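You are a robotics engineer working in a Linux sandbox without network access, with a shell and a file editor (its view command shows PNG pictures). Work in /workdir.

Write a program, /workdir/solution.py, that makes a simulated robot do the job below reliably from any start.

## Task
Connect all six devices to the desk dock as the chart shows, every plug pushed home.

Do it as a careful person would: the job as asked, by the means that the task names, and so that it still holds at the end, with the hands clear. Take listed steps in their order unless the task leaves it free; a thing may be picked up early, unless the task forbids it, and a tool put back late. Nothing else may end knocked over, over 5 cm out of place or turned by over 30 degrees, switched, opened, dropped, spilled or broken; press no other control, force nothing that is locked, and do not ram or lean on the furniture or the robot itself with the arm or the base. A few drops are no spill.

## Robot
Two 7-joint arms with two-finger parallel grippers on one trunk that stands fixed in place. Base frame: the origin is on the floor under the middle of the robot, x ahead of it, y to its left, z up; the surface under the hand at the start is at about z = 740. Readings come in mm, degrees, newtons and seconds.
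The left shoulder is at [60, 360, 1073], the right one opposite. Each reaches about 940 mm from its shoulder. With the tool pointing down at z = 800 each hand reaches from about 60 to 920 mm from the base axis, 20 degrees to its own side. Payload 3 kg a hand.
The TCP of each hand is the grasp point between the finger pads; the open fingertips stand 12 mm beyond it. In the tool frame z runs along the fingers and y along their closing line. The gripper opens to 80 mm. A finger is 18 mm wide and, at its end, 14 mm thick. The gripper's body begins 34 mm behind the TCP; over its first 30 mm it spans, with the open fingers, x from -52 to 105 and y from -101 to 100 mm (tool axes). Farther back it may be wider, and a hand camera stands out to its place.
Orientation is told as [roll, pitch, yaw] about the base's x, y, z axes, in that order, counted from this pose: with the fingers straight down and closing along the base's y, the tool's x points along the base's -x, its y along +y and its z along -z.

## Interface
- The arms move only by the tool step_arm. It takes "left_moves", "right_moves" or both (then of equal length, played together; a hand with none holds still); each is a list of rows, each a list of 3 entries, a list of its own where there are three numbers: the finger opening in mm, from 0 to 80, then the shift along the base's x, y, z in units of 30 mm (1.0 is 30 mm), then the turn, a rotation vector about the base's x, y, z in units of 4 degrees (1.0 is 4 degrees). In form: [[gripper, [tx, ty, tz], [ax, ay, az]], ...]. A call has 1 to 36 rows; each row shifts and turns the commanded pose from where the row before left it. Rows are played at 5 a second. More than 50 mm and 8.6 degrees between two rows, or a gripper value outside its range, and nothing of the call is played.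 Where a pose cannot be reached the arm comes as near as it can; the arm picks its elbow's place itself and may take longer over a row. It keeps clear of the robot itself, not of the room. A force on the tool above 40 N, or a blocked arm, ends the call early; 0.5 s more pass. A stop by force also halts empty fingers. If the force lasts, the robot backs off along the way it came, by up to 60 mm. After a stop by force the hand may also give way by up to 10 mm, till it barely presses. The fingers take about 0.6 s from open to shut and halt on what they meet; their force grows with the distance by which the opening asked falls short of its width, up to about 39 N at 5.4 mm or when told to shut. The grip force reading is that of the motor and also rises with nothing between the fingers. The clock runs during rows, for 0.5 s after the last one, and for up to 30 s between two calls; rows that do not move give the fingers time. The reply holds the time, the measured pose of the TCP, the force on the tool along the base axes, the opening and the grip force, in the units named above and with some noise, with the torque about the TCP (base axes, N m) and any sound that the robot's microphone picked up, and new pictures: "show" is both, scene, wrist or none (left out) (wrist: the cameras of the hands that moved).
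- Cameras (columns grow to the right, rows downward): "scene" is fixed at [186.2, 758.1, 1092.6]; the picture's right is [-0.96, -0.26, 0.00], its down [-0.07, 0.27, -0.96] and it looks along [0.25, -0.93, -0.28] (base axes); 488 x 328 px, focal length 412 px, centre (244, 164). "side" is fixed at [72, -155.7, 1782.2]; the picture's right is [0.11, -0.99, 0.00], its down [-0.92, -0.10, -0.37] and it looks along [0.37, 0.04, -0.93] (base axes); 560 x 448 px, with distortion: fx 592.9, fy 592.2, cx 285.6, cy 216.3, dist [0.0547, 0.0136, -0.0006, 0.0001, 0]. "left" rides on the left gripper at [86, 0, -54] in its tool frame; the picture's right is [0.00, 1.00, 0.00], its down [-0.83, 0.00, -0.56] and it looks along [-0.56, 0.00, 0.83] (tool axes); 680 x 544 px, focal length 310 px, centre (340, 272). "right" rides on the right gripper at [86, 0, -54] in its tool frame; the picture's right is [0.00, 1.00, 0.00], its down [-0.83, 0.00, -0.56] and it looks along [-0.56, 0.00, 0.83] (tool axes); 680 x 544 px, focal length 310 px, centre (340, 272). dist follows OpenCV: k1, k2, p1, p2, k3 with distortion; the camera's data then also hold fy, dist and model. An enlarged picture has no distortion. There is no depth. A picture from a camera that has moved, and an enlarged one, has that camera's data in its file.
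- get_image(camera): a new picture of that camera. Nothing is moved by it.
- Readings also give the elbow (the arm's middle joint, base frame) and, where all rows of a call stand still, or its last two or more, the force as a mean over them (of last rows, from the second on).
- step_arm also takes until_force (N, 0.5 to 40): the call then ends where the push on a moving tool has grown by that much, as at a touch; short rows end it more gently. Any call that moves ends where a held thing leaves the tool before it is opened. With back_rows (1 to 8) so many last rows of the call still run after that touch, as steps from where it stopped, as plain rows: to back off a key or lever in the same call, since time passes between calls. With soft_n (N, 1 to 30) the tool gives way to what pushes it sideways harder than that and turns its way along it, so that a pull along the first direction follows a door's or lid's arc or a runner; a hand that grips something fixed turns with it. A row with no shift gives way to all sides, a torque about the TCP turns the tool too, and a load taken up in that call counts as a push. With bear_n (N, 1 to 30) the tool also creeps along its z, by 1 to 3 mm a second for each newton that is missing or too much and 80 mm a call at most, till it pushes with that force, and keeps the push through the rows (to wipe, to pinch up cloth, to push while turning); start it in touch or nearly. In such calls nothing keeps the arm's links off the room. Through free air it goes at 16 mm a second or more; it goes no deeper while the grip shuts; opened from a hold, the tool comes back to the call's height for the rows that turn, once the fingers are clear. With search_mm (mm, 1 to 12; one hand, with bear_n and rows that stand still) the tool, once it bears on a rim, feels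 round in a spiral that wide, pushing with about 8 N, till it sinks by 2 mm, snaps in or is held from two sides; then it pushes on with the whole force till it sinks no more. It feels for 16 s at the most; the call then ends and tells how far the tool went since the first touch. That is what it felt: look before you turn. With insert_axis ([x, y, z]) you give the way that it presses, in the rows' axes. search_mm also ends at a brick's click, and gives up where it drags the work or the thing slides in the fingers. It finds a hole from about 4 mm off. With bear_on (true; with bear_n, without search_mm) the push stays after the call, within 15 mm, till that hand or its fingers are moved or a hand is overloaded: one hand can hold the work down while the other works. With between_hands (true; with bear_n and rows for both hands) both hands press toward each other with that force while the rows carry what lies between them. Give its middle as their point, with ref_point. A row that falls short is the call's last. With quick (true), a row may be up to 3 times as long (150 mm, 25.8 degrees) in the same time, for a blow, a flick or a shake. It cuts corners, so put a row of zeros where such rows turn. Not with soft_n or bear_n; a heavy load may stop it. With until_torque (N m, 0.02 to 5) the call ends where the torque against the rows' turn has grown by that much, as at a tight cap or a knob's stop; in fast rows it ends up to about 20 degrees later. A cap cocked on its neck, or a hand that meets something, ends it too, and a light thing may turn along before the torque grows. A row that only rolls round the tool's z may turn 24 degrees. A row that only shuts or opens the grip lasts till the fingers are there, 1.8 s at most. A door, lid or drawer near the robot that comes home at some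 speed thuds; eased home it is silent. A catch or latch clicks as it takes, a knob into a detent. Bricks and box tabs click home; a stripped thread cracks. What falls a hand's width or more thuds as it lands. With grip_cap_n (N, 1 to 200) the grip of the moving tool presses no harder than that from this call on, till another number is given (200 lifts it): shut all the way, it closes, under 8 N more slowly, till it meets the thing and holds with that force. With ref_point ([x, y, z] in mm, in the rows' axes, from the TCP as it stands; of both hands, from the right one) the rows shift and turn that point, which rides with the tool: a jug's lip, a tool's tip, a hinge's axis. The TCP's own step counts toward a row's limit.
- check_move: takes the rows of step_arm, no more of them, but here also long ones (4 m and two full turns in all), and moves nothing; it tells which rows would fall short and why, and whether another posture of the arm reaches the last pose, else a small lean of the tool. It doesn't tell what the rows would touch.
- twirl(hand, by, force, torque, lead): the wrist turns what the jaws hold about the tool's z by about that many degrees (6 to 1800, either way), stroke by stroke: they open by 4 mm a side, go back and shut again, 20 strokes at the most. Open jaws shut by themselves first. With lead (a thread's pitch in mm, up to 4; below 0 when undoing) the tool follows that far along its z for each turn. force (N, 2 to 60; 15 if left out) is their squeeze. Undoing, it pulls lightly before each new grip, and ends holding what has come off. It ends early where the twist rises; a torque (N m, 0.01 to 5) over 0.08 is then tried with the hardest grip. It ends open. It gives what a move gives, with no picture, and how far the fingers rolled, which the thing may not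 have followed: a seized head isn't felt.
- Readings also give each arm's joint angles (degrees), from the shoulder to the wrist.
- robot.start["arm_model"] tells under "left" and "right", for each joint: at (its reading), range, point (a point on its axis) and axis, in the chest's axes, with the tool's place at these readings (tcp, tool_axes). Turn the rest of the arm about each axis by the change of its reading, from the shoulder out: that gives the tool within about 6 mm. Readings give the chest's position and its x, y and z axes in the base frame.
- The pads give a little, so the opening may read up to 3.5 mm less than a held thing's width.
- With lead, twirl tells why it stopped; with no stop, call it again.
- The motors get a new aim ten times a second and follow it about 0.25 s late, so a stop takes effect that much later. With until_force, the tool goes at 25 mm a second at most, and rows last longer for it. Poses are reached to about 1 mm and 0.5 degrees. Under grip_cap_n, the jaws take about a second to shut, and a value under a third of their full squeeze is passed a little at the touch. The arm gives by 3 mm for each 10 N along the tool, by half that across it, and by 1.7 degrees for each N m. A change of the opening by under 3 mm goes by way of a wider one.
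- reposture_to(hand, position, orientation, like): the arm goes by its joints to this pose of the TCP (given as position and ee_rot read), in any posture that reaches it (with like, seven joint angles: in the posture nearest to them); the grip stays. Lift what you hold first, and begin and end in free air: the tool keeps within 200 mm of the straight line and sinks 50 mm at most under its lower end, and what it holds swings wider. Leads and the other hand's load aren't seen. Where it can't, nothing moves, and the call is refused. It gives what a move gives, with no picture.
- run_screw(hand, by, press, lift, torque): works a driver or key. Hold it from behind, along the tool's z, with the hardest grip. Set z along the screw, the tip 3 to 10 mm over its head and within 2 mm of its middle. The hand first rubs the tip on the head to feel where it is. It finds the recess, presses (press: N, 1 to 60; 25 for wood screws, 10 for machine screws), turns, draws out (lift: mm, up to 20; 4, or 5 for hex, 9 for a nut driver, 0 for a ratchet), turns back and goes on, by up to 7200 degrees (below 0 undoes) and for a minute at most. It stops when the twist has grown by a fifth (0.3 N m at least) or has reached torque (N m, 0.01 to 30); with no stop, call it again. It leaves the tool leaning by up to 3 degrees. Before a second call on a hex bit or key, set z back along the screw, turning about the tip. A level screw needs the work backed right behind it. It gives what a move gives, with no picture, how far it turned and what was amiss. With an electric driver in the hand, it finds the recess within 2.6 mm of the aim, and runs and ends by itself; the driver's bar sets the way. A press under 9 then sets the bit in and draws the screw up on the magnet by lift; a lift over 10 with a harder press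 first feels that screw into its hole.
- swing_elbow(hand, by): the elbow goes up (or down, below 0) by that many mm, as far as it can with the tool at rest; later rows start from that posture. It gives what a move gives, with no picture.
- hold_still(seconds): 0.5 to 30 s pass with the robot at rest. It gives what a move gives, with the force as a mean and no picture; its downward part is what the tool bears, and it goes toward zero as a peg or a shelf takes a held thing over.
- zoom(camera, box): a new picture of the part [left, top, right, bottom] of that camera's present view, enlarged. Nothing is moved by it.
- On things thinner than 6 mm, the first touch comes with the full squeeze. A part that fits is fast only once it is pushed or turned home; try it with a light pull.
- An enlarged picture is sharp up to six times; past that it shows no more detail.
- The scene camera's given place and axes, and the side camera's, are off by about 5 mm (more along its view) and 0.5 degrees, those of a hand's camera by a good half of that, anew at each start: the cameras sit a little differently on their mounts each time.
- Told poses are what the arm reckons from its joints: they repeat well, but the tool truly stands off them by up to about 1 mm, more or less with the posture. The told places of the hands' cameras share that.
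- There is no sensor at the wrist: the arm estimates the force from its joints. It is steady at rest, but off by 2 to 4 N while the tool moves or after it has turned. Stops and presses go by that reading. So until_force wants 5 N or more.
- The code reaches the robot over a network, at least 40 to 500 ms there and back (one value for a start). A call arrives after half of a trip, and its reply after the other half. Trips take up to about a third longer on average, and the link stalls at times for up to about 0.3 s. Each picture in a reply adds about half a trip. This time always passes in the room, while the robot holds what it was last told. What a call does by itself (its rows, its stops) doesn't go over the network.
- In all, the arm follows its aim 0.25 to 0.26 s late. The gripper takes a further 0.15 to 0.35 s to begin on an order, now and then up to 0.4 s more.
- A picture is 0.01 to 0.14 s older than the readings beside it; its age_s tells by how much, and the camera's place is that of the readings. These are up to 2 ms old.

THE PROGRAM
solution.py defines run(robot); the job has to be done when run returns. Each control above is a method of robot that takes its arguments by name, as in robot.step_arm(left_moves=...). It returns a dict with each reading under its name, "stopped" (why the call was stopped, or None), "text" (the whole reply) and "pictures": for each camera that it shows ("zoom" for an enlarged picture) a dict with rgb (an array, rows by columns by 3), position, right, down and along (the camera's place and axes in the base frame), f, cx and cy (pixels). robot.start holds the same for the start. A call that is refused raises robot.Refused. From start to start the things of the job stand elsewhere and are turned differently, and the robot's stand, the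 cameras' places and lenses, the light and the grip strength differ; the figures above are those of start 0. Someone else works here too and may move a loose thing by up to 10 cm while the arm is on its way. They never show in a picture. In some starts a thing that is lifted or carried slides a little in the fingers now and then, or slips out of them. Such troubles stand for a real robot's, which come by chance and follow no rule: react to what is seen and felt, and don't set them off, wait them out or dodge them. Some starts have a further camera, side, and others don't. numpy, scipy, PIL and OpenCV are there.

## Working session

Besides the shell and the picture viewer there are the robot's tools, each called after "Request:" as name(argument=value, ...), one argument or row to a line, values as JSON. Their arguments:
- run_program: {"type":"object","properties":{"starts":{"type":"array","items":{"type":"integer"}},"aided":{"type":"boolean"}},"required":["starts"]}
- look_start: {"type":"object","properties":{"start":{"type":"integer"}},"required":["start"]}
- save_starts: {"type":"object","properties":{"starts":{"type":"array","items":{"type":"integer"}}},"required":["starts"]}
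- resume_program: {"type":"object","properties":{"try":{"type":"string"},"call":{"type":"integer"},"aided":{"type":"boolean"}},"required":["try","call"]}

Start 0 reads:
time: 0.0
left_position: [577.6, 167.1, 1092.4]
left_ee_rot: [0.1, 0.0, 0.0]
left_wrist_force: [0.0, 0.0, 0.0]
left_wrist_torque: [0.0, 0.0, 0.0]
left_gripper_width: 79.9
left_grasp_force: 0.2
left_joint angles: [16.1, -0.1, 4.4, 115.4, -0.1, 64.7, 20.5]
left_elbow: [136.9, 331.1, 1388.9]
right_position: [579.1, -389.2, 1074.0]
right_ee_rot: [0.0, 0.0, 0.0]
right_wrist_force: [0.0, 0.0, 0.0]
right_wrist_torque: [0.0, 0.0, 0.0]
right_gripper_width: 79.9
right_grasp_force: 0.2
right_joint angles: [-4.0, -4.8, 0.7, 123.7, 0.1, 61.0, -3.3]
right_elbow: [116.1, -363.1, 1394.9]
chest position: [0.0, -0.1, 1073.1]
chest axes: [[1.0, 0.0004, 0.0], [-0.0004, 1.0, 0.0], [0.0, 0.0, 1.0]]
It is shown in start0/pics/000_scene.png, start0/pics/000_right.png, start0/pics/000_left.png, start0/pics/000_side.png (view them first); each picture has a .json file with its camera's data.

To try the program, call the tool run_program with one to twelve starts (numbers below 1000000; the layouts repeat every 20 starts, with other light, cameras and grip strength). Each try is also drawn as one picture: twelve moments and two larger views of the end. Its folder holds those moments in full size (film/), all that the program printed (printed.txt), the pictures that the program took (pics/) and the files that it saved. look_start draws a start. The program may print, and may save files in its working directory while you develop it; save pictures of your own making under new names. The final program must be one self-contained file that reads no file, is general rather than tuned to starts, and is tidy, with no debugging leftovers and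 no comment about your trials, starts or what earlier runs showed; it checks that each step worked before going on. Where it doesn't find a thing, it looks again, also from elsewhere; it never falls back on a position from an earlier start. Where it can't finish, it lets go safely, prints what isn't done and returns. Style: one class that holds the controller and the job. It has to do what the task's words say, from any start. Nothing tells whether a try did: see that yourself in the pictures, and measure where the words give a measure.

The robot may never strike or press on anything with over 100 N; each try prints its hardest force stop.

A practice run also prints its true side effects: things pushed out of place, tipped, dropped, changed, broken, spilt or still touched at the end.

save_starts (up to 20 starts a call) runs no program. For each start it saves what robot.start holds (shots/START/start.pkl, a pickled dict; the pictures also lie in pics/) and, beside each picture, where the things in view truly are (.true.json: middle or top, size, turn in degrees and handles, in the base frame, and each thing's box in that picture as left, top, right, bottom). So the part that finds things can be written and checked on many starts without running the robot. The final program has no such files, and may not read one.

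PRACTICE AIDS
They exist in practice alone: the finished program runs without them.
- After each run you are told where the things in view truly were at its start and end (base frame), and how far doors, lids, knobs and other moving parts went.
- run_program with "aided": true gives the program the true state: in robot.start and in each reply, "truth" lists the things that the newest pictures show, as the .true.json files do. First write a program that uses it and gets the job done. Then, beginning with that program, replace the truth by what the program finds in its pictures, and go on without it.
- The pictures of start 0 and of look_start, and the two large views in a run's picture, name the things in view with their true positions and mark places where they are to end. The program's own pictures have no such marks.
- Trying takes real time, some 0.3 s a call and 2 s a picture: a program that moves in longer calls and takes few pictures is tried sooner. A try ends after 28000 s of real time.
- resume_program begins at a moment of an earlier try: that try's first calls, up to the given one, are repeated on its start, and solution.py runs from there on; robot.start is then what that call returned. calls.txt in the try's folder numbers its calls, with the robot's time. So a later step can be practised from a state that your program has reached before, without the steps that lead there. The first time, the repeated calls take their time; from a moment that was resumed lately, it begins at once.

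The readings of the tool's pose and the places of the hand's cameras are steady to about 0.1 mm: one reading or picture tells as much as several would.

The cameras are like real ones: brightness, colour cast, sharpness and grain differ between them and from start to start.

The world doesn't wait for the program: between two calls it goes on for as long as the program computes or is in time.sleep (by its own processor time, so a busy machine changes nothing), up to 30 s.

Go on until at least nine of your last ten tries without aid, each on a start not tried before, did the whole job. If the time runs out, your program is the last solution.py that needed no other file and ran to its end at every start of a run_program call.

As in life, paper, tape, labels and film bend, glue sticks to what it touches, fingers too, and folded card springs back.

```bash
cd /workdir; ls -laR . | head -50; cat start0/pics/*.json | head -150; nproc; free -g; python3 -c "import cv2, scipy, numpy; print(cv2.__version__, scipy.__version__, numpy.__version__)"
```

```text
.:
total 16
drwxr-xr-x  4 agent agent 4096 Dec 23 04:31 .
drwxr-xr-x 22 root  root  4096 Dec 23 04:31 ..
drwxr-xr-x  2 agent agent 4096 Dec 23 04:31 pics
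drwxr-xr-x  3 agent agent 4096 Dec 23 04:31 start0

./pics:
total 8
drwxr-xr-x 2 agent agent 4096 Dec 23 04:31 .
drwxr-xr-x 4 agent agent 4096 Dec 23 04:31 ..

./start0:
total 12
drwxr-xr-x 3 agent agent 4096 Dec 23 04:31 .
drwxr-xr-x 4 agent agent 4096 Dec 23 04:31 ..
drwxr-xr-x 2 agent agent 4096 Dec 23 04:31 pics

./start0/pics:
total 1484
drwxr-xr-x 2 agent agent   4096 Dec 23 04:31 .
drwxr-xr-x 3 agent agent   4096 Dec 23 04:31 ..
-rw-r--r-- 1 agent agent    191 Jan  1  1970 000_left.json
-rw-r--r-- 1 agent agent 467226 Jan  1  1970 000_left.png
-rw-r--r-- 1 agent agent    191 Jan  1  1970 000_right.json
-rw-r--r-- 1 agent agent 412322 Jan  1  1970 000_right.png
-rw-r--r-- 1 agent agent    195 Jan  1  1970 000_scene.json
-rw-r--r-- 1 agent agent 268595 Jan  1  1970 000_scene.png
-rw-r--r-- 1 agent agent    274 Jan  1  1970 000_side.json
-rw-r--r-- 1 agent agent 336335 Jan  1  1970 000_side.png
{"position": [490.6, 166.6, 1147.1], "right": [-0.0023, 1.0, 0.0011], "down": [0.826, 0.0013, 0.5636], "along": [0.5636, 0.0022, -0.826], "f": 309.6, "cx": 340.0, "cy": 272.0, "age_s": 0.032}{"position": [492.6, -388.8, 1128.7], "right": [-0.0022, 1.0, 0.0], "down": [0.8266, 0.0017, 0.5628], "along": [0.5628, 0.0012, -0.8266], "f": 309.6, "cx": 340.0, "cy": 272.0, "age_s": 0.013}{"position": [186.2, 758.1, 1092.6], "right": [-0.9645, -0.2641, 0.0], "down": [-0.0729, 0.2662, -0.9612], "along": [0.2538, -0.927, -0.276], "f": 411.6, "cx": 244.0, "cy": 164.0, "age_s": 0.085}{"position": [72.0, -155.7, 1782.2], "right": [0.1119, -0.9937, 0.0], "down": [-0.9223, -0.1039, -0.3722], "along": [0.3699, 0.0416, -0.9282], "f": 592.9, "cx": 285.6, "cy": 216.3, "fy": 592.2, "dist": [0.0547, 0.0136, -0.0006, 0.0001, 0], "model": "radial", "age_s": 0.079}2
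               total        used        free      shared  buff/cache   available
Mem:               3           0           3           0           0           3
Swap:              0           0           0
4.12.0 1.16.1 2.3.5
```

View /workdir/start0/pics/000_scene.png

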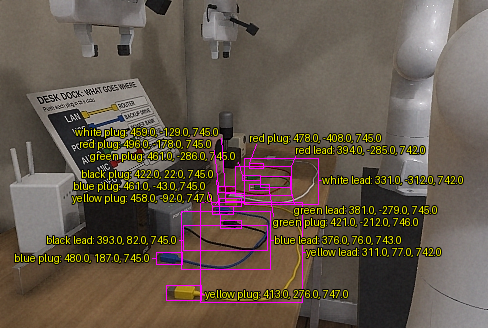

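View /workdir/start0/pics/000_right.png

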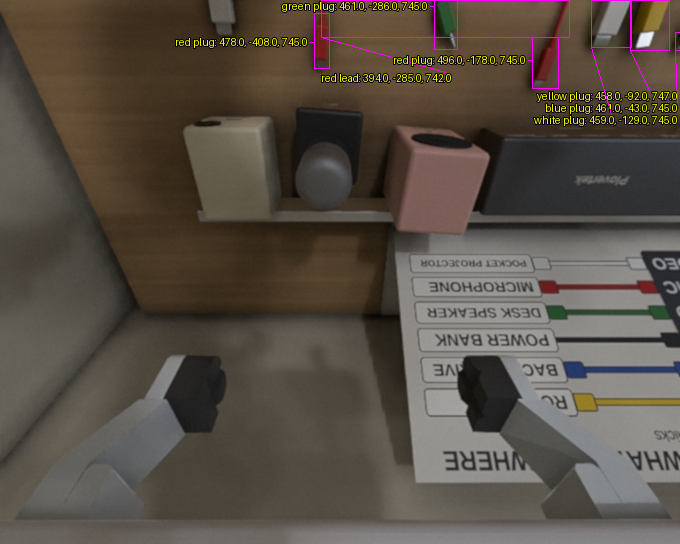

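View /workdir/start0/pics/000_left.png

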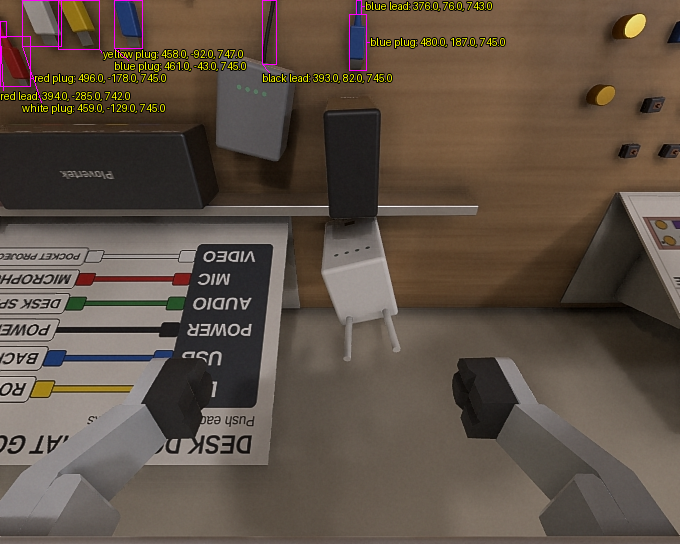

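View /workdir/start0/pics/000_side.png

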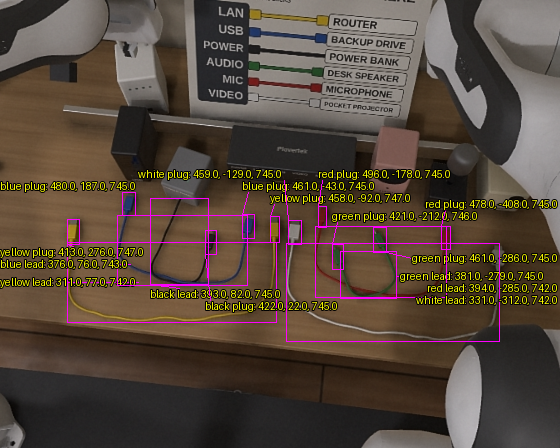

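Request:
save_starts(
  starts=[0,1,2,3,4,5,6,7,8,9,10,11,12,13,14,15,16,17,18,19],
)

```text
shots/0: start.pkl, pics/000_scene.true.json, pics/000_right.true.json, pics/000_left.true.json, pics/000_side.true.json
shots/1: start.pkl, pics/000_scene.true.json, pics/000_right.true.json, pics/000_left.true.json, pics/000_side.true.json
shots/2: start.pkl, pics/000_scene.true.json, pics/000_right.true.json, pics/000_left.true.json, pics/000_side.true.json
shots/3: start.pkl, pics/000_scene.true.json, pics/000_right.true.json, pics/000_left.true.json, pics/000_side.true.json
shots/4: start.pkl, pics/000_scene.true.json, pics/000_right.true.json, pics/000_left.true.json, pics/000_side.true.json
shots/5: start.pkl, pics/000_scene.true.json, pics/000_right.true.json, pics/000_left.true.json, pics/000_side.true.json
shots/6: start.pkl, pics/000_scene.true.json, pics/000_right.true.json, pics/000_left.true.json, pics/000_side.true.json
shots/7: start.pkl, pics/000_scene.true.json, pics/000_right.true.json, pics/000_left.true.json, pics/000_side.true.json
shots/8: start.pkl, pics/000_scene.true.json, pics/000_right.true.json, pics/000_left.true.json, pics/000_side.true.json
shots/9: start.pkl, pics/000_scene.true.json, pics/000_right.true.json, pics/000_left.true.json, pics/000_side.true.json
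shots/10: start.pkl, pics/000_scene.true.json, pics/000_right.true.json, pics/000_left.true.json, pics/000_side.true.json
shots/11: start.pkl, pics/000_scene.true.json, pics/000_right.true.json, pics/000_left.true.json, pics/000_side.true.json
shots/12: start.pkl, pics/000_scene.true.json, pics/000_right.true.json, pics/000_left.true.json, pics/000_side.true.json
shots/13: start.pkl, pics/000_scene.true.json, pics/000_right.true.json, pics/000_left.true.json, pics/000_side.true.json
shots/14: start.pkl, pics/000_scene.true.json, pics/000_right.true.json, pics/000_left.true.json, pics/000_side.true.json
shots/15: start.pkl, pics/000_scene.true.json, pics/000_right.true.json, pics/000_left.true.json, pics/000_side.true.json
shots/16: start.pkl, pics/000_scene.true.json, pics/000_right.true.json, pics/000_left.true.json, pics/000_side.true.json
shots/17: start.pkl, pics/000_scene.true.json, pics/000_right.true.json, pics/000_left.true.json, pics/000_side.true.json
shots/18: start.pkl, pics/000_scene.true.json, pics/000_right.true.json, pics/000_left.true.json, pics/000_side.true.json
shots/19: start.pkl, pics/000_scene.true.json, pics/000_right.true.json, pics/000_left.true.json, pics/000_side.true.json
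```

```bash
cd /workdir; ls -R shots/0 shots/1; for f in shots/0/pics/*.true.json; do echo $f; cat $f; echo; done; python3 -c "
import pickle
d=pickle.load(open('shots/0/start.pkl','rb'))
for k,v in d.items():
    if k=='pictures':
        for c,p in v.items(): print(c,{a:(b if a!='rgb' else b.shape) for a,b in p.items()})
    else: print(k,repr(v))
"
```

```text
shots/0:
pics
start.pkl

shots/0/pics:
000_left.json
000_left.png
000_left.true.json
000_right.json
000_right.png
000_right.true.json
000_scene.json
000_scene.png
000_scene.true.json
000_side.json
000_side.png
000_side.true.json

shots/1:
pics
start.pkl

shots/1/pics:
000_left.json
000_left.png
000_left.true.json
000_right.json
000_right.png
000_right.true.json
000_scene.json
000_scene.png
000_scene.true.json
000_side.json
000_side.png
000_side.true.json
shots/0/pics/000_left.true.json
{"time_s": 0.0, "things": [{"name": "yellow lead", "centre": [311.0, 77.0, 742.0], "corners": [[285.0, 245.0, 742.0], [316.0, -82.0, 742.0], [436.0, -95.0, 747.0], [390.0, 273.0, 747.0]], "top_z": 747.0}, {"name": "yellow plug", "centre": [458.0, -92.0, 747.0], "size": [16.0, 14.0, 50.0], "yaw": -83.0, "tilt": 90, "foot_top_z": [740.0, 754.0], "box": [58, 0, 99, 49]}, {"name": "yellow plug", "centre": [413.0, 276.0, 747.0], "size": [16.0, 14.0, 50.0], "yaw": -83.0, "tilt": 90, "foot_top_z": [740.0, 754.0]}, {"name": "blue lead", "centre": [376.0, 76.0, 743.0], "corners": [[356.0, -25.0, 743.0], [440.0, -42.0, 745.0], [459.0, 187.0, 745.0], [377.0, 182.0, 742.0]], "top_z": 746.0, "box": [356, 0, 361, 14]}, {"name": "blue plug", "centre": [461.0, -43.0, 745.0], "size": [16.0, 11.0, 46.0], "yaw": -93.0, "tilt": 90, "foot_top_z": [740.0, 751.0], "box": [114, 0, 142, 48]}, {"name": "blue plug", "centre": [480.0, 187.0, 745.0], "size":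 [16.0, 11.0, 46.0], "yaw": -92.0, "tilt": 90, "foot_top_z": [740.0, 751.0], "box": [349, 14, 366, 70]}, {"name": "black lead", "centre": [393.0, 82.0, 745.0], "corners": [[344.0, 41.0, 742.0], [401.0, 25.0, 745.0], [499.0, 89.0, 756.0], [354.0, 118.0, 746.0]], "top_z": 757.0, "box": [262, 0, 276, 64]}, {"name": "black plug", "centre": [422.0, 22.0, 745.0], "size": [12.0, 11.0, 46.0], "yaw": -96.0, "tilt": 90, "foot_top_z": [740.0, 751.0]}, {"name": "green lead", "centre": [381.0, -279.0, 745.0], "corners": [[351.0, -250.0, 747.0], [385.0, -318.0, 744.0], [441.0, -298.0, 746.0], [399.0, -221.0, 747.0]], "top_z": 747.0}, {"name": "green plug", "centre": [421.0, -212.0, 746.0], "size": [12.0, 11.0, 51.0], "yaw": -68.0, "tilt": 87, "foot_top_z": [739.0, 753.0]}, {"name": "green plug", "centre": [461.0, -286.0, 745.0], "size": [12.0, 11.0, 51.0], "yaw": -61.0, "tilt": 90, "foot_top_z": [740.0, 751.0]}, {"name": "red lead", "centre": [394.0, -285.0, 742.0], "corners": [[375.0, -381.0, 742.0], [459.0, -406.0, 745.0], [476.0, -177.0, 745.0], [395.0, -179.0, 742.0]], "top_z": 745.0, "box": [0, 21, 6, 37]}, {"name": "red plug", "centre": [496.0, -178.0, 745.0], "size": [12.0, 11.0, 44.0], "yaw": -93.0, "tilt": 90, "foot_top_z": [740.0, 751.0], "box": [0, 36, 30, 86]}, {"name": "red plug", "centre": [478.0, -408.0, 745.0], "size": [12.0, 11.0, 44.0], "yaw": -95.0, "tilt": 90, "foot_top_z": [740.0, 751.0]}, {"name": "white lead", "centre": [331.0, -312.0, 742.0], "corners": [[334.0, -140.0, 742.0], [321.0, -484.0, 742.0], [429.0, -501.0, 745.0], [438.0, -128.0, 745.0]], "top_z": 745.0}, {"name": "white plug", "centre": [459.0, -129.0, 745.0], "size": [20.0, 11.0, 46.0], "yaw": -91.0, "tilt": 90, "foot_top_z": [740.0, 751.0], "box": [22, 0, 61, 46]}]}
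shots/0/pics/000_right.true.json
{"time_s": 0.0, "things": [{"name": "yellow lead", "centre": [311.0, 77.0, 742.0], "corners": [[285.0, 245.0, 742.0], [316.0, -82.0, 742.0], [436.0, -95.0, 747.0], [390.0, 273.0, 747.0]], "top_z": 747.0}, {"name": "yellow plug", "centre": [458.0, -92.0, 747.0], "size": [16.0, 14.0, 50.0], "yaw": -83.0, "tilt": 90, "foot_top_z": [740.0, 754.0], "box": [630, 0, 669, 50]}, {"name": "yellow plug", "centre": [413.0, 276.0, 747.0], "size": [16.0, 14.0, 50.0], "yaw": -83.0, "tilt": 90, "foot_top_z": [740.0, 754.0]}, {"name": "blue lead", "centre": [376.0, 76.0, 743.0], "corners": [[356.0, -25.0, 743.0], [440.0, -42.0, 745.0], [459.0, 187.0, 745.0], [377.0, 182.0, 742.0]], "top_z": 746.0}, {"name": "blue plug", "centre": [461.0, -43.0, 745.0], "size": [16.0, 11.0, 46.0], "yaw": -93.0, "tilt": 90, "foot_top_z": [740.0, 751.0], "box": [675, 32, 680, 50]}, {"name": "blue plug", "centre": [480.0, 187.0, 745.0], "size": [16.0, 11.0, 46.0], "yaw": -92.0, "tilt": 90, "foot_top_z": [740.0, 751.0]}, {"name": "black lead", "centre": [393.0, 82.0, 745.0], "corners": [[344.0, 41.0, 742.0], [401.0, 25.0, 745.0], [499.0, 89.0, 756.0], [354.0, 118.0, 746.0]], "top_z": 757.0}, {"name": "black plug", "centre": [422.0, 22.0, 745.0], "size": [12.0, 11.0, 46.0], "yaw": -96.0, "tilt": 90, "foot_top_z": [740.0, 751.0]}, {"name": "green lead", "centre": [381.0, -279.0, 745.0], "corners": [[351.0, -250.0, 747.0], [385.0, -318.0, 744.0], [441.0, -298.0, 746.0], [399.0, -221.0, 747.0]], "top_z": 747.0}, {"name": "green plug", "centre": [421.0, -212.0, 746.0], "size": [12.0, 11.0, 51.0], "yaw": -68.0, "tilt": 87, "foot_top_z": [739.0, 753.0]}, {"name": "green plug", "centre": [461.0, -286.0, 745.0], "size": [12.0, 11.0, 51.0], "yaw": -61.0, "tilt": 90, "foot_top_z": [740.0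, 751.0], "box": [434, 0, 457, 49]}, {"name": "red lead", "centre": [394.0, -285.0, 742.0], "corners": [[375.0, -381.0, 742.0], [459.0, -406.0, 745.0], [476.0, -177.0, 745.0], [395.0, -179.0, 742.0]], "top_z": 745.0, "box": [321, 0, 569, 37]}, {"name": "red plug", "centre": [496.0, -178.0, 745.0], "size": [12.0, 11.0, 44.0], "yaw": -93.0, "tilt": 90, "foot_top_z": [740.0, 751.0], "box": [532, 37, 558, 88]}, {"name": "red plug", "centre": [478.0, -408.0, 745.0], "size": [12.0, 11.0, 44.0], "yaw": -95.0, "tilt": 90, "foot_top_z": [740.0, 751.0], "box": [314, 13, 329, 68]}, {"name": "white lead", "centre": [331.0, -312.0, 742.0], "corners": [[334.0, -140.0, 742.0], [321.0, -484.0, 742.0], [429.0, -501.0, 745.0], [438.0, -128.0, 745.0]], "top_z": 745.0}, {"name": "white plug", "centre": [459.0, -129.0, 745.0], "size": [20.0, 11.0, 46.0], "yaw": -91.0, "tilt": 90, "foot_top_z": [740.0, 751.0], "box": [591, 0, 631, 47]}]}
shots/0/pics/000_scene.true.json
{"time_s": 0.0, "things": [{"name": "yellow lead", "centre": [311.0, 77.0, 742.0], "corners": [[285.0, 245.0, 742.0], [316.0, -82.0, 742.0], [436.0, -95.0, 747.0], [390.0, 273.0, 747.0]], "top_z": 747.0, "box": [200, 202, 302, 302]}, {"name": "yellow plug", "centre": [458.0, -92.0, 747.0], "size": [16.0, 14.0, 50.0], "yaw": -83.0, "tilt": 90, "foot_top_z": [740.0, 754.0], "box": [219, 198, 241, 206]}, {"name": "yellow plug", "centre": [413.0, 276.0, 747.0], "size": [16.0, 14.0, 50.0], "yaw": -83.0, "tilt": 90, "foot_top_z": [740.0, 754.0], "box": [166, 285, 201, 300]}, {"name": "blue lead", "centre": [376.0, 76.0, 743.0], "corners": [[356.0, -25.0, 743.0], [440.0, -42.0, 745.0], [459.0, 187.0, 745.0], [377.0, 182.0, 742.0]], "top_z": 746.0, "box": [181, 211, 270, 269]}, {"name": "blue plug", "centre": [461.0, -43.0, 745.0], "size":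 [16.0, 11.0, 46.0], "yaw": -93.0, "tilt": 90, "foot_top_z": [740.0, 751.0], "box": [212, 206, 233, 214]}, {"name": "blue plug", "centre": [480.0, 187.0, 745.0], "size": [16.0, 11.0, 46.0], "yaw": -92.0, "tilt": 90, "foot_top_z": [740.0, 751.0], "box": [156, 252, 182, 264]}, {"name": "black lead", "centre": [393.0, 82.0, 745.0], "corners": [[344.0, 41.0, 742.0], [401.0, 25.0, 745.0], [499.0, 89.0, 756.0], [354.0, 118.0, 746.0]], "top_z": 757.0, "box": [183, 225, 267, 250]}, {"name": "black plug", "centre": [422.0, 22.0, 745.0], "size": [12.0, 11.0, 46.0], "yaw": -96.0, "tilt": 90, "foot_top_z": [740.0, 751.0], "box": [220, 220, 241, 228]}, {"name": "green lead", "centre": [381.0, -279.0, 745.0], "corners": [[351.0, -250.0, 747.0], [385.0, -318.0, 744.0], [441.0, -298.0, 746.0], [399.0, -221.0, 747.0]], "top_z": 747.0, "box": [260, 176, 290, 187]}, {"name": "green plug", "centre": [421.0, -212.0, 746.0], "size": [12.0, 11.0, 51.0], "yaw": -68.0, "tilt": 87, "foot_top_z": [739.0, 753.0], "box": [249, 184, 269, 190]}, {"name": "green plug", "centre": [461.0, -286.0, 745.0], "size": [12.0, 11.0, 51.0], "yaw": -61.0, "tilt": 90, "foot_top_z": [740.0, 751.0], "box": [242, 175, 260, 180]}, {"name": "red lead", "centre": [394.0, -285.0, 742.0], "corners": [[375.0, -381.0, 742.0], [459.0, -406.0, 745.0], [476.0, -177.0, 745.0], [395.0, -179.0, 742.0]], "top_z": 745.0, "box": [235, 166, 291, 195]}, {"name": "red plug", "centre": [496.0, -178.0, 745.0], "size": [12.0, 11.0, 44.0], "yaw": -93.0, "tilt": 90, "foot_top_z": [740.0, 751.0], "box": [218, 186, 235, 192]}, {"name": "red plug", "centre": [478.0, -408.0, 745.0], "size": [12.0, 11.0, 44.0], "yaw": -95.0, "tilt": 90, "foot_top_z": [740.0, 751.0], "box": [249, 163, 263, 168]}, {"name": "white lead", "centre": [331.0, -312.0, 742.0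], "corners": [[334.0, -140.0, 742.0], [321.0, -484.0, 742.0], [429.0, -501.0, 745.0], [438.0, -128.0, 745.0]], "top_z": 745.0, "box": [244, 158, 318, 204]}, {"name": "white plug", "centre": [459.0, -129.0, 745.0], "size": [20.0, 11.0, 46.0], "yaw": -91.0, "tilt": 90, "foot_top_z": [740.0, 751.0], "box": [225, 193, 244, 201]}]}
shots/0/pics/000_side.true.json
{"time_s": 0.0, "things": [{"name": "yellow lead", "centre": [311.0, 77.0, 742.0], "corners": [[285.0, 245.0, 742.0], [316.0, -82.0, 742.0], [436.0, -95.0, 747.0], [390.0, 273.0, 747.0]], "top_z": 747.0, "box": [67, 242, 276, 322]}, {"name": "yellow plug", "centre": [458.0, -92.0, 747.0], "size": [16.0, 14.0, 50.0], "yaw": -83.0, "tilt": 90, "foot_top_z": [740.0, 754.0], "box": [270, 216, 279, 242]}, {"name": "yellow plug", "centre": [413.0, 276.0, 747.0], "size": [16.0, 14.0, 50.0], "yaw": -83.0, "tilt": 90, "foot_top_z": [740.0, 754.0], "box": [67, 219, 79, 244]}, {"name": "blue lead", "centre": [376.0, 76.0, 743.0], "corners": [[356.0, -25.0, 743.0], [440.0, -42.0, 745.0], [459.0, 187.0, 745.0], [377.0, 182.0, 742.0]], "top_z": 746.0, "box": [117, 215, 247, 285]}, {"name": "blue plug", "centre": [461.0, -43.0, 745.0], "size": [16.0, 11.0, 46.0], "yaw": -93.0, "tilt": 90, "foot_top_z": [740.0, 751.0], "box": [242, 214, 254, 238]}, {"name": "blue plug", "centre": [480.0, 187.0, 745.0], "size": [16.0, 11.0, 46.0], "yaw": -92.0, "tilt": 90, "foot_top_z": [740.0, 751.0], "box": [122, 192, 135, 215]}, {"name": "black lead", "centre": [393.0, 82.0, 745.0], "corners": [[344.0, 41.0, 742.0], [401.0, 25.0, 745.0], [499.0, 89.0, 756.0], [354.0, 118.0, 746.0]], "top_z": 757.0, "box": [150, 198, 208, 284]}, {"name": "black plug", "centre": [422.0, 22.0, 745.0], "size": [12.0, 11.0, 46.0], "yaw": -96.0, "tilt": 90, "foot_top_z":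 [740.0, 751.0], "box": [205, 230, 216, 254]}, {"name": "green lead", "centre": [381.0, -279.0, 745.0], "corners": [[351.0, -250.0, 747.0], [385.0, -318.0, 744.0], [441.0, -298.0, 746.0], [399.0, -221.0, 747.0]], "top_z": 747.0, "box": [340, 251, 396, 298]}, {"name": "green plug", "centre": [421.0, -212.0, 746.0], "size": [12.0, 11.0, 51.0], "yaw": -68.0, "tilt": 87, "foot_top_z": [739.0, 753.0], "box": [332, 244, 343, 269]}, {"name": "green plug", "centre": [461.0, -286.0, 745.0], "size": [12.0, 11.0, 51.0], "yaw": -61.0, "tilt": 90, "foot_top_z": [740.0, 751.0], "box": [373, 227, 386, 252]}, {"name": "red lead", "centre": [394.0, -285.0, 742.0], "corners": [[375.0, -381.0, 742.0], [459.0, -406.0, 745.0], [476.0, -177.0, 745.0], [395.0, -179.0, 742.0]], "top_z": 745.0, "box": [315, 226, 446, 297]}, {"name": "red plug", "centre": [496.0, -178.0, 745.0], "size": [12.0, 11.0, 44.0], "yaw": -93.0, "tilt": 90, "foot_top_z": [740.0, 751.0], "box": [318, 206, 326, 227]}, {"name": "red plug", "centre": [478.0, -408.0, 745.0], "size": [12.0, 11.0, 44.0], "yaw": -95.0, "tilt": 90, "foot_top_z": [740.0, 751.0], "box": [441, 226, 450, 249]}, {"name": "white lead", "centre": [331.0, -312.0, 742.0], "corners": [[334.0, -140.0, 742.0], [321.0, -484.0, 742.0], [429.0, -501.0, 745.0], [438.0, -128.0, 745.0]], "top_z": 745.0, "box": [286, 243, 499, 341]}, {"name": "white plug", "centre": [459.0, -129.0, 745.0], "size": [20.0, 11.0, 46.0], "yaw": -91.0, "tilt": 90, "foot_top_z": [740.0, 751.0], "box": [288, 220, 301, 244]}]}
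stopped None
text 'time: 0.0\nleft_position: [577.6, 167.1, 1092.4]\nleft_ee_rot: [0.1, 0.0, 0.0]\nleft_wrist_force: [0.0, 0.0, 0.0]\nleft_wrist_torque: [0.0, 0.0, 0.0]\nleft_gripper_width: 79.9\nleft_grasp_force: 0.2\nleft_joint angles: [16.1, -0.1, 4.4, 115.4, -0.1, 64.7, 20.5]\nleft_elbow: [136.9, 331.1, 1388.9]\nright_position: [579.1, -389.2, 1074.0]\nright_ee_rot: [0.0, 0.0, 0.0]\nright_wrist_force: [0.0, 0.0, 0.0]\nright_wrist_torque: [0.0, 0.0, 0.0]\nright_gripper_width: 79.9\nright_grasp_force: 0.2\nright_joint angles: [-4.0, -4.8, 0.7, 123.7, 0.1, 61.0, -3.3]\nright_elbow: [116.1, -363.1, 1394.9]\nchest position: [0.0, -0.1, 1073.1]\nchest axes: [[1.0, 0.0004, 0.0], [-0.0004, 1.0, 0.0], [0.0, 0.0, 1.0]]'
time 0.0
left_position [577.6, 167.1, 1092.4]
left_ee_rot [0.1, 0.0, 0.0]
left_wrist_force [0.0, 0.0, 0.0]
left_wrist_torque [0.0, 0.0, 0.0]
left_gripper_width 79.9
left_grasp_force 0.2
left_joint angles [16.1, -0.1, 4.4, 115.4, -0.1, 64.7, 20.5]
left_elbow [136.9, 331.1, 1388.9]
right_position [579.1, -389.2, 1074.0]
right_ee_rot [0.0, 0.0, 0.0]
right_wrist_force [0.0, 0.0, 0.0]
right_wrist_torque [0.0, 0.0, 0.0]
right_gripper_width 79.9
right_grasp_force 0.2
right_joint angles [-4.0, -4.8, 0.7, 123.7, 0.1, 61.0, -3.3]
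right_elbow [116.1, -363.1, 1394.9]
chest position [0.0, -0.1, 1073.1]
chest axes [[1.0, 0.0004, 0.0], [-0.0004, 1.0, 0.0], [0.0, 0.0, 1.0]]
scene {'position': array([ 186.2,  758.1, 1092.6]), 'right': array([-0.9645, -0.2641,  0.    ]), 'down': array([-0.0729,  0.2662, -0.9612]), 'along': array([ 0.2538, -0.927 , -0.276 ]), 'f': 411.6, 'cx': 244.0, 'cy': 164.0, 'age_s': 0.085, 'rgb': (328, 488, 3)}
right {'position': array([ 492.6, -388.8, 1128.7]), 'right': array([-0.0022,  1.    ,  0.    ]), 'down': array([0.8266, 0.0017, 0.5628]), 'along': array([ 0.5628,  0.0012, -0.8266]), 'f': 309.6, 'cx': 340.0, 'cy': 272.0, 'age_s': 0.013, 'rgb': (544, 680, 3)}
left {'position': array([ 490.6,  166.6, 1147.1]), 'right': array([-0.0023,  1.    ,  0.0011]), 'down': array([0.826 , 0.0013, 0.5636]), 'along': array([ 0.5636,  0.0022, -0.826 ]), 'f': 309.6, 'cx': 340.0, 'cy': 272.0, 'age_s': 0.032, 'rgb': (544, 680, 3)}
side {'position': array([  72. , -155.7, 1782.2]), 'right': array([ 0.1119, -0.9937,  0.    ]), 'down': array([-0.9223, -0.1039, -0.3722]), 'along': array([ 0.3699,  0.0416, -0.9282]), 'f': 592.9, 'cx': 285.6, 'cy': 216.3, 'fy': 592.2, 'dist': array([ 0.0547,  0.0136, -0.0006,  0.0001,  0.    ]), 'model': 'radial', 'age_s': 0.079, 'rgb': (448, 560, 3)}
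arm_model {'left': {'at': [16.05, -0.06, 4.43, 115.39, -0.07, 64.66, 20.52], 'range': [[-164.0, 164.0], [-99.0, 99.0], [-164.0, 164.0], [6.0, 174.0], [-164.0, 164.0], [-33.0, 179.0], [-209.0, 119.0]], 'point': [[60.0, 360.0, 0.0], [60.0, 360.0, 0.0], [59.7, 360.1, 316.0], [136.9, 331.2, 316.1], [495.2, 197.4, 226.4], [495.2, 197.4, 226.4], [577.6, 166.7, 119.4]], 'axis': [[0.0, 0.0, -1.0], [0.2765, 0.961, 0.0], [0.0011, -0.0003, -1.0], [0.3499, 0.9368, 0.0001], [-0.8468, 0.3163, 0.4278], [0.3504, 0.9366, 0.0012], [-0.0006, -0.001, 1.0]], 'slides': [False, False, False, False, False, False, False], 'tcp': [577.7, 166.8, 19.4], 'tool_axes': [[-1.0, -0.0002, -0.0006], [-0.0002, 1.0, 0.001], [0.0006, 0.001, -1.0]]}, 'right': {'at': [-3.99, -4.79, 0.73, 123.75, 0.06, 61.05, -3.3], 'range': [[-164.0, 164.0], [-99.0, 99.0], [-164.0, 164.0], [6.0, 174.0], [-164.0, 164.0], [-33.0, 179.0], [-209.0, 119.0]], 'point': [[60.0, -360.0, 0.0], [60.0, -360.0, 0.0], [33.7, -358.2, 314.9], [115.7, -362.8, 321.8], [491.1, -384.4, 208.1], [491.1, -384.4, 208.1], [578.9, -389.5, 101.1]], 'axis': [[0.0, 0.0, 1.0], [0.0696, 0.9976, 0.0], [-0.0834, 0.0058, 0.9965], [0.057, 0.9984, -0.0011], [0.8735, -0.0504, -0.4841], [0.0576, 0.9983, -0.0001], [-0.0001, -0.0001, -1.0]], 'slides': [False, False, False, False, False, False, False], 'tcp': [578.9, -389.5, 1.1], 'tool_axes': [[-1.0, 0.0, 0.0001], [0.0, 1.0, -0.0001], [-0.0001, -0.0001, -1.0]]}}
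```

```bash
cd /workdir; mkdir -p v; cat > mont.py <<'EOF'
import sys, cv2, numpy as np
def mont(files, cols, out, scale=1.0, labels=None):
    ims=[cv2.imread(f) if isinstance(f,str) else f for f in files]
    ims=[cv2.resize(i,None,fx=scale,fy=scale,interpolation=cv2.INTER_AREA if scale<1 else cv2.INTER_CUBIC) for i in ims]
    h=max(i.shape[0] for i in ims); w=max(i.shape[1] for i in ims)
    rows=(len(ims)+cols-1)//cols
    M=np.zeros((rows*h,cols*w,3),np.uint8)
    for k,i in enumerate(ims):
        M[(k//cols)*h:(k//cols)*h+i.shape[0],(k%cols)*w:(k%cols)*w+i.shape[1]]=i
        lab = labels[k] if labels else (files[k].split('/')[-1][:-4] if isinstance(files[k],str) else str(k))
        cv2.putText(M,str(lab),((k%cols)*w+3,(k//cols)*h+14),0,0.5,(0,255,255),1)
    cv2.imwrite(out,M)
if __name__=='__main__':
    mont(sys.argv[4:],int(sys.argv[2]),sys.argv[1],float(sys.argv[3]))
EOF
python3 - <<'EOF'
import pickle,json,cv2
from mont import mont
ims=[];labs=[]
for s in range(20):
    d=pickle.load(open(f'shots/{s}/start.pkl','rb'))
    print(s,d['left_position'],d['right_position'],d['left_ee_rot'],d['chest position'],d['chest axes'][0],list(d['pictures']),[ (p['rgb'].shape[:2],p['f']) for p in d['pictures'].values()])
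    ims.append(d['pictures']['side']['rgb'][:,:,::-1].copy()); labs.append(s)
mont(ims[:6],3,'v/side_a.png',1.0,labs[:6])
mont(ims[6:12],3,'v/side_b.png',1.0,labs[6:12])
mont(ims[12:],4,'v/side_c.png',0.85,labs[12:])
EOF
```

```text
0 [577.6, 167.1, 1092.4] [579.1, -389.2, 1074.0] [0.1, 0.0, 0.0] [0.0, -0.1, 1073.1] [1.0, 0.0004, 0.0] ['scene', 'right', 'left', 'side'] [((328, 488), 411.6), ((544, 680), 309.6), ((544, 680), 309.6), ((448, 560), 592.9)]
1 [509.3, 198.2, 1060.1] [570.6, -334.8, 1076.0] [0.0, 0.0, 0.0] [-0.1, 0.0, 1073.0] [1.0, 0.0004, 0.0] ['scene', 'right', 'left', 'side'] [((328, 488), 389.4), ((544, 680), 309.6), ((544, 680), 309.6), ((448, 560), 580.0)]
2 [457.7, 326.3, 1021.0] [671.6, -186.3, 1035.9] [0.1, 0.0, -0.1] [0.1, 0.0, 1072.9] [1.0, 0.0004, 0.0] ['scene', 'right', 'left', 'side'] [((328, 488), 450.6), ((544, 680), 309.6), ((544, 680), 309.6), ((448, 560), 613.2)]
3 [547.1, 119.8, 1050.2] [453.8, -295.1, 1063.9] [-0.1, 0.0, 0.0] [-0.2, -0.1, 1073.0] [1.0, 0.0, 0.0] ['scene', 'right', 'left', 'side'] [((328, 488), 450.6), ((544, 680), 309.6), ((544, 680), 309.6), ((448, 560), 613.2)]
4 [514.8, 183.4, 1013.2] [490.1, -208.8, 1060.9] [0.0, 0.0, 0.1] [0.0, -0.0, 1072.8] [1.0, 0.0004, 0.0] ['scene', 'right', 'left', 'side'] [((328, 488), 441.2), ((544, 680), 309.6), ((544, 680), 309.6), ((448, 560), 613.2)]
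5 [665.3, 201.7, 1106.9] [540.8, -203.9, 1063.8] [0.0, 0.0, 0.0] [-0.0, -0.0, 1073.2] [1.0, 0.0004, 0.0] ['scene', 'right', 'left', 'side'] [((328, 488), 431.9), ((544, 680), 309.6), ((544, 680), 309.6), ((448, 560), 530.0)]
6 [536.1, 247.9, 1033.1] [550.5, -240.4, 1080.8] [0.0, -0.1, -0.1] [-0.1, 0.1, 1073.0] [1.0, 0.0, 0.0] ['scene', 'right', 'left', 'side'] [((328, 488), 414.3), ((544, 680), 309.6), ((544, 680), 309.6), ((448, 560), 548.8)]
7 [468.3, 245.0, 1083.0] [502.5, -204.8, 1028.7] [0.0, 0.0, 0.1] [-0.0, -0.0, 1073.0] [1.0, 0.0, 0.0] ['scene', 'right', 'left', 'side'] [((328, 488), 450.6), ((544, 680), 309.6), ((544, 680), 309.6), ((448, 560), 593.5)]
8 [609.2, 313.4, 1091.7] [579.5, -230.4, 1020.1] [0.0, 0.0, 0.0] [0.0, -0.0, 1072.9] [1.0, 0.0004, 0.0] ['scene', 'right', 'left', 'side'] [((328, 488), 357.5), ((544, 680), 309.6), ((544, 680), 309.6), ((448, 560), 493.3)]
9 [490.5, 222.9, 1028.1] [586.2, -229.7, 1037.5] [0.0, 0.0, 0.1] [-0.1, 0.0, 1073.1] [1.0, 0.0004, 0.0] ['scene', 'right', 'left', 'side'] [((328, 488), 415.2), ((544, 680), 309.6), ((544, 680), 309.6), ((448, 560), 594.1)]
10 [511.1, 173.6, 1080.4] [531.2, -245.7, 1094.7] [0.0, 0.0, 0.1] [-0.1, -0.1, 1073.0] [1.0, 0.0004, 0.0] ['scene', 'right', 'left', 'side'] [((328, 488), 406.1), ((544, 680), 309.6), ((544, 680), 309.6), ((448, 560), 511.9)]
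11 [465.9, 226.5, 1094.1] [562.8, -211.7, 1016.9] [0.0, 0.0, 0.1] [0.1, 0.1, 1072.9] [1.0, 0.0004, 0.0] ['scene', 'right', 'left', 'side'] [((328, 488), 450.6), ((544, 680), 309.6), ((544, 680), 309.6), ((448, 560), 523.9)]
12 [568.8, 284.4, 1070.8] [550.4, -306.5, 1032.8] [0.0, 0.0, 0.0] [0.1, -0.0, 1073.0] [1.0, 0.0, 0.0] ['scene', 'right', 'left', 'side'] [((328, 488), 428.1), ((544, 680), 309.6), ((544, 680), 309.6), ((448, 560), 613.2)]
13 [657.4, 179.0, 1034.2] [615.9, -275.1, 1092.5] [0.0, 0.0, 0.0] [0.1, 0.1, 1073.0] [1.0, 0.0004, 0.0] ['scene', 'right', 'left', 'side'] [((328, 488), 426.2), ((544, 680), 309.6), ((544, 680), 309.6), ((448, 560), 521.0)]
14 [431.5, 316.8, 1011.3] [564.2, -110.8, 1055.5] [0.0, -0.1, 0.1] [0.1, 0.1, 1072.9] [1.0, 0.0004, 0.0] ['scene', 'right', 'left', 'side'] [((328, 488), 190.7), ((544, 680), 309.6), ((544, 680), 309.6), ((448, 560), 613.2)]
15 [406.9, 56.2, 1053.7] [589.2, -348.0, 1098.7] [0.0, 0.0, 0.0] [0.0, -0.1, 1073.0] [1.0, 0.0004, 0.0] ['scene', 'right', 'left', 'side'] [((328, 488), 400.7), ((544, 680), 309.6), ((544, 680), 309.6), ((448, 560), 610.7)]
16 [660.5, 208.2, 1103.2] [623.0, -274.1, 1042.1] [-0.1, 0.0, 0.0] [0.1, -0.0, 1072.9] [1.0, 0.0004, 0.0] ['scene', 'right', 'left', 'side'] [((328, 488), 419.3), ((544, 680), 309.6), ((544, 680), 309.6), ((448, 560), 489.7)]
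17 [635.1, 220.4, 1088.4] [573.7, -324.4, 1098.7] [0.0, 0.1, 0.1] [-0.0, -0.1, 1073.0] [1.0, 0.0, 0.0] ['scene', 'right', 'left', 'side'] [((328, 488), 355.0), ((544, 680), 309.6), ((544, 680), 309.6), ((448, 560), 537.2)]
18 [470.2, 217.3, 1031.1] [547.6, -194.9, 1065.0] [0.0, 0.0, 0.0] [-0.0, 0.1, 1073.1] [1.0, 0.0, 0.0] ['scene', 'right', 'left', 'side'] [((328, 488), 386.1), ((544, 680), 309.6), ((544, 680), 309.6), ((448, 560), 594.0)]
19 [489.4, 226.3, 1080.1] [603.3, -296.9, 1103.1] [0.0, -0.1, 0.0] [0.0, 0.1, 1073.0] [1.0, 0.0004, 0.0] ['scene', 'right', 'left', 'side'] [((328, 488), 438.7), ((544, 680), 309.6), ((544, 680), 309.6), ((448, 560), 574.8)]
```

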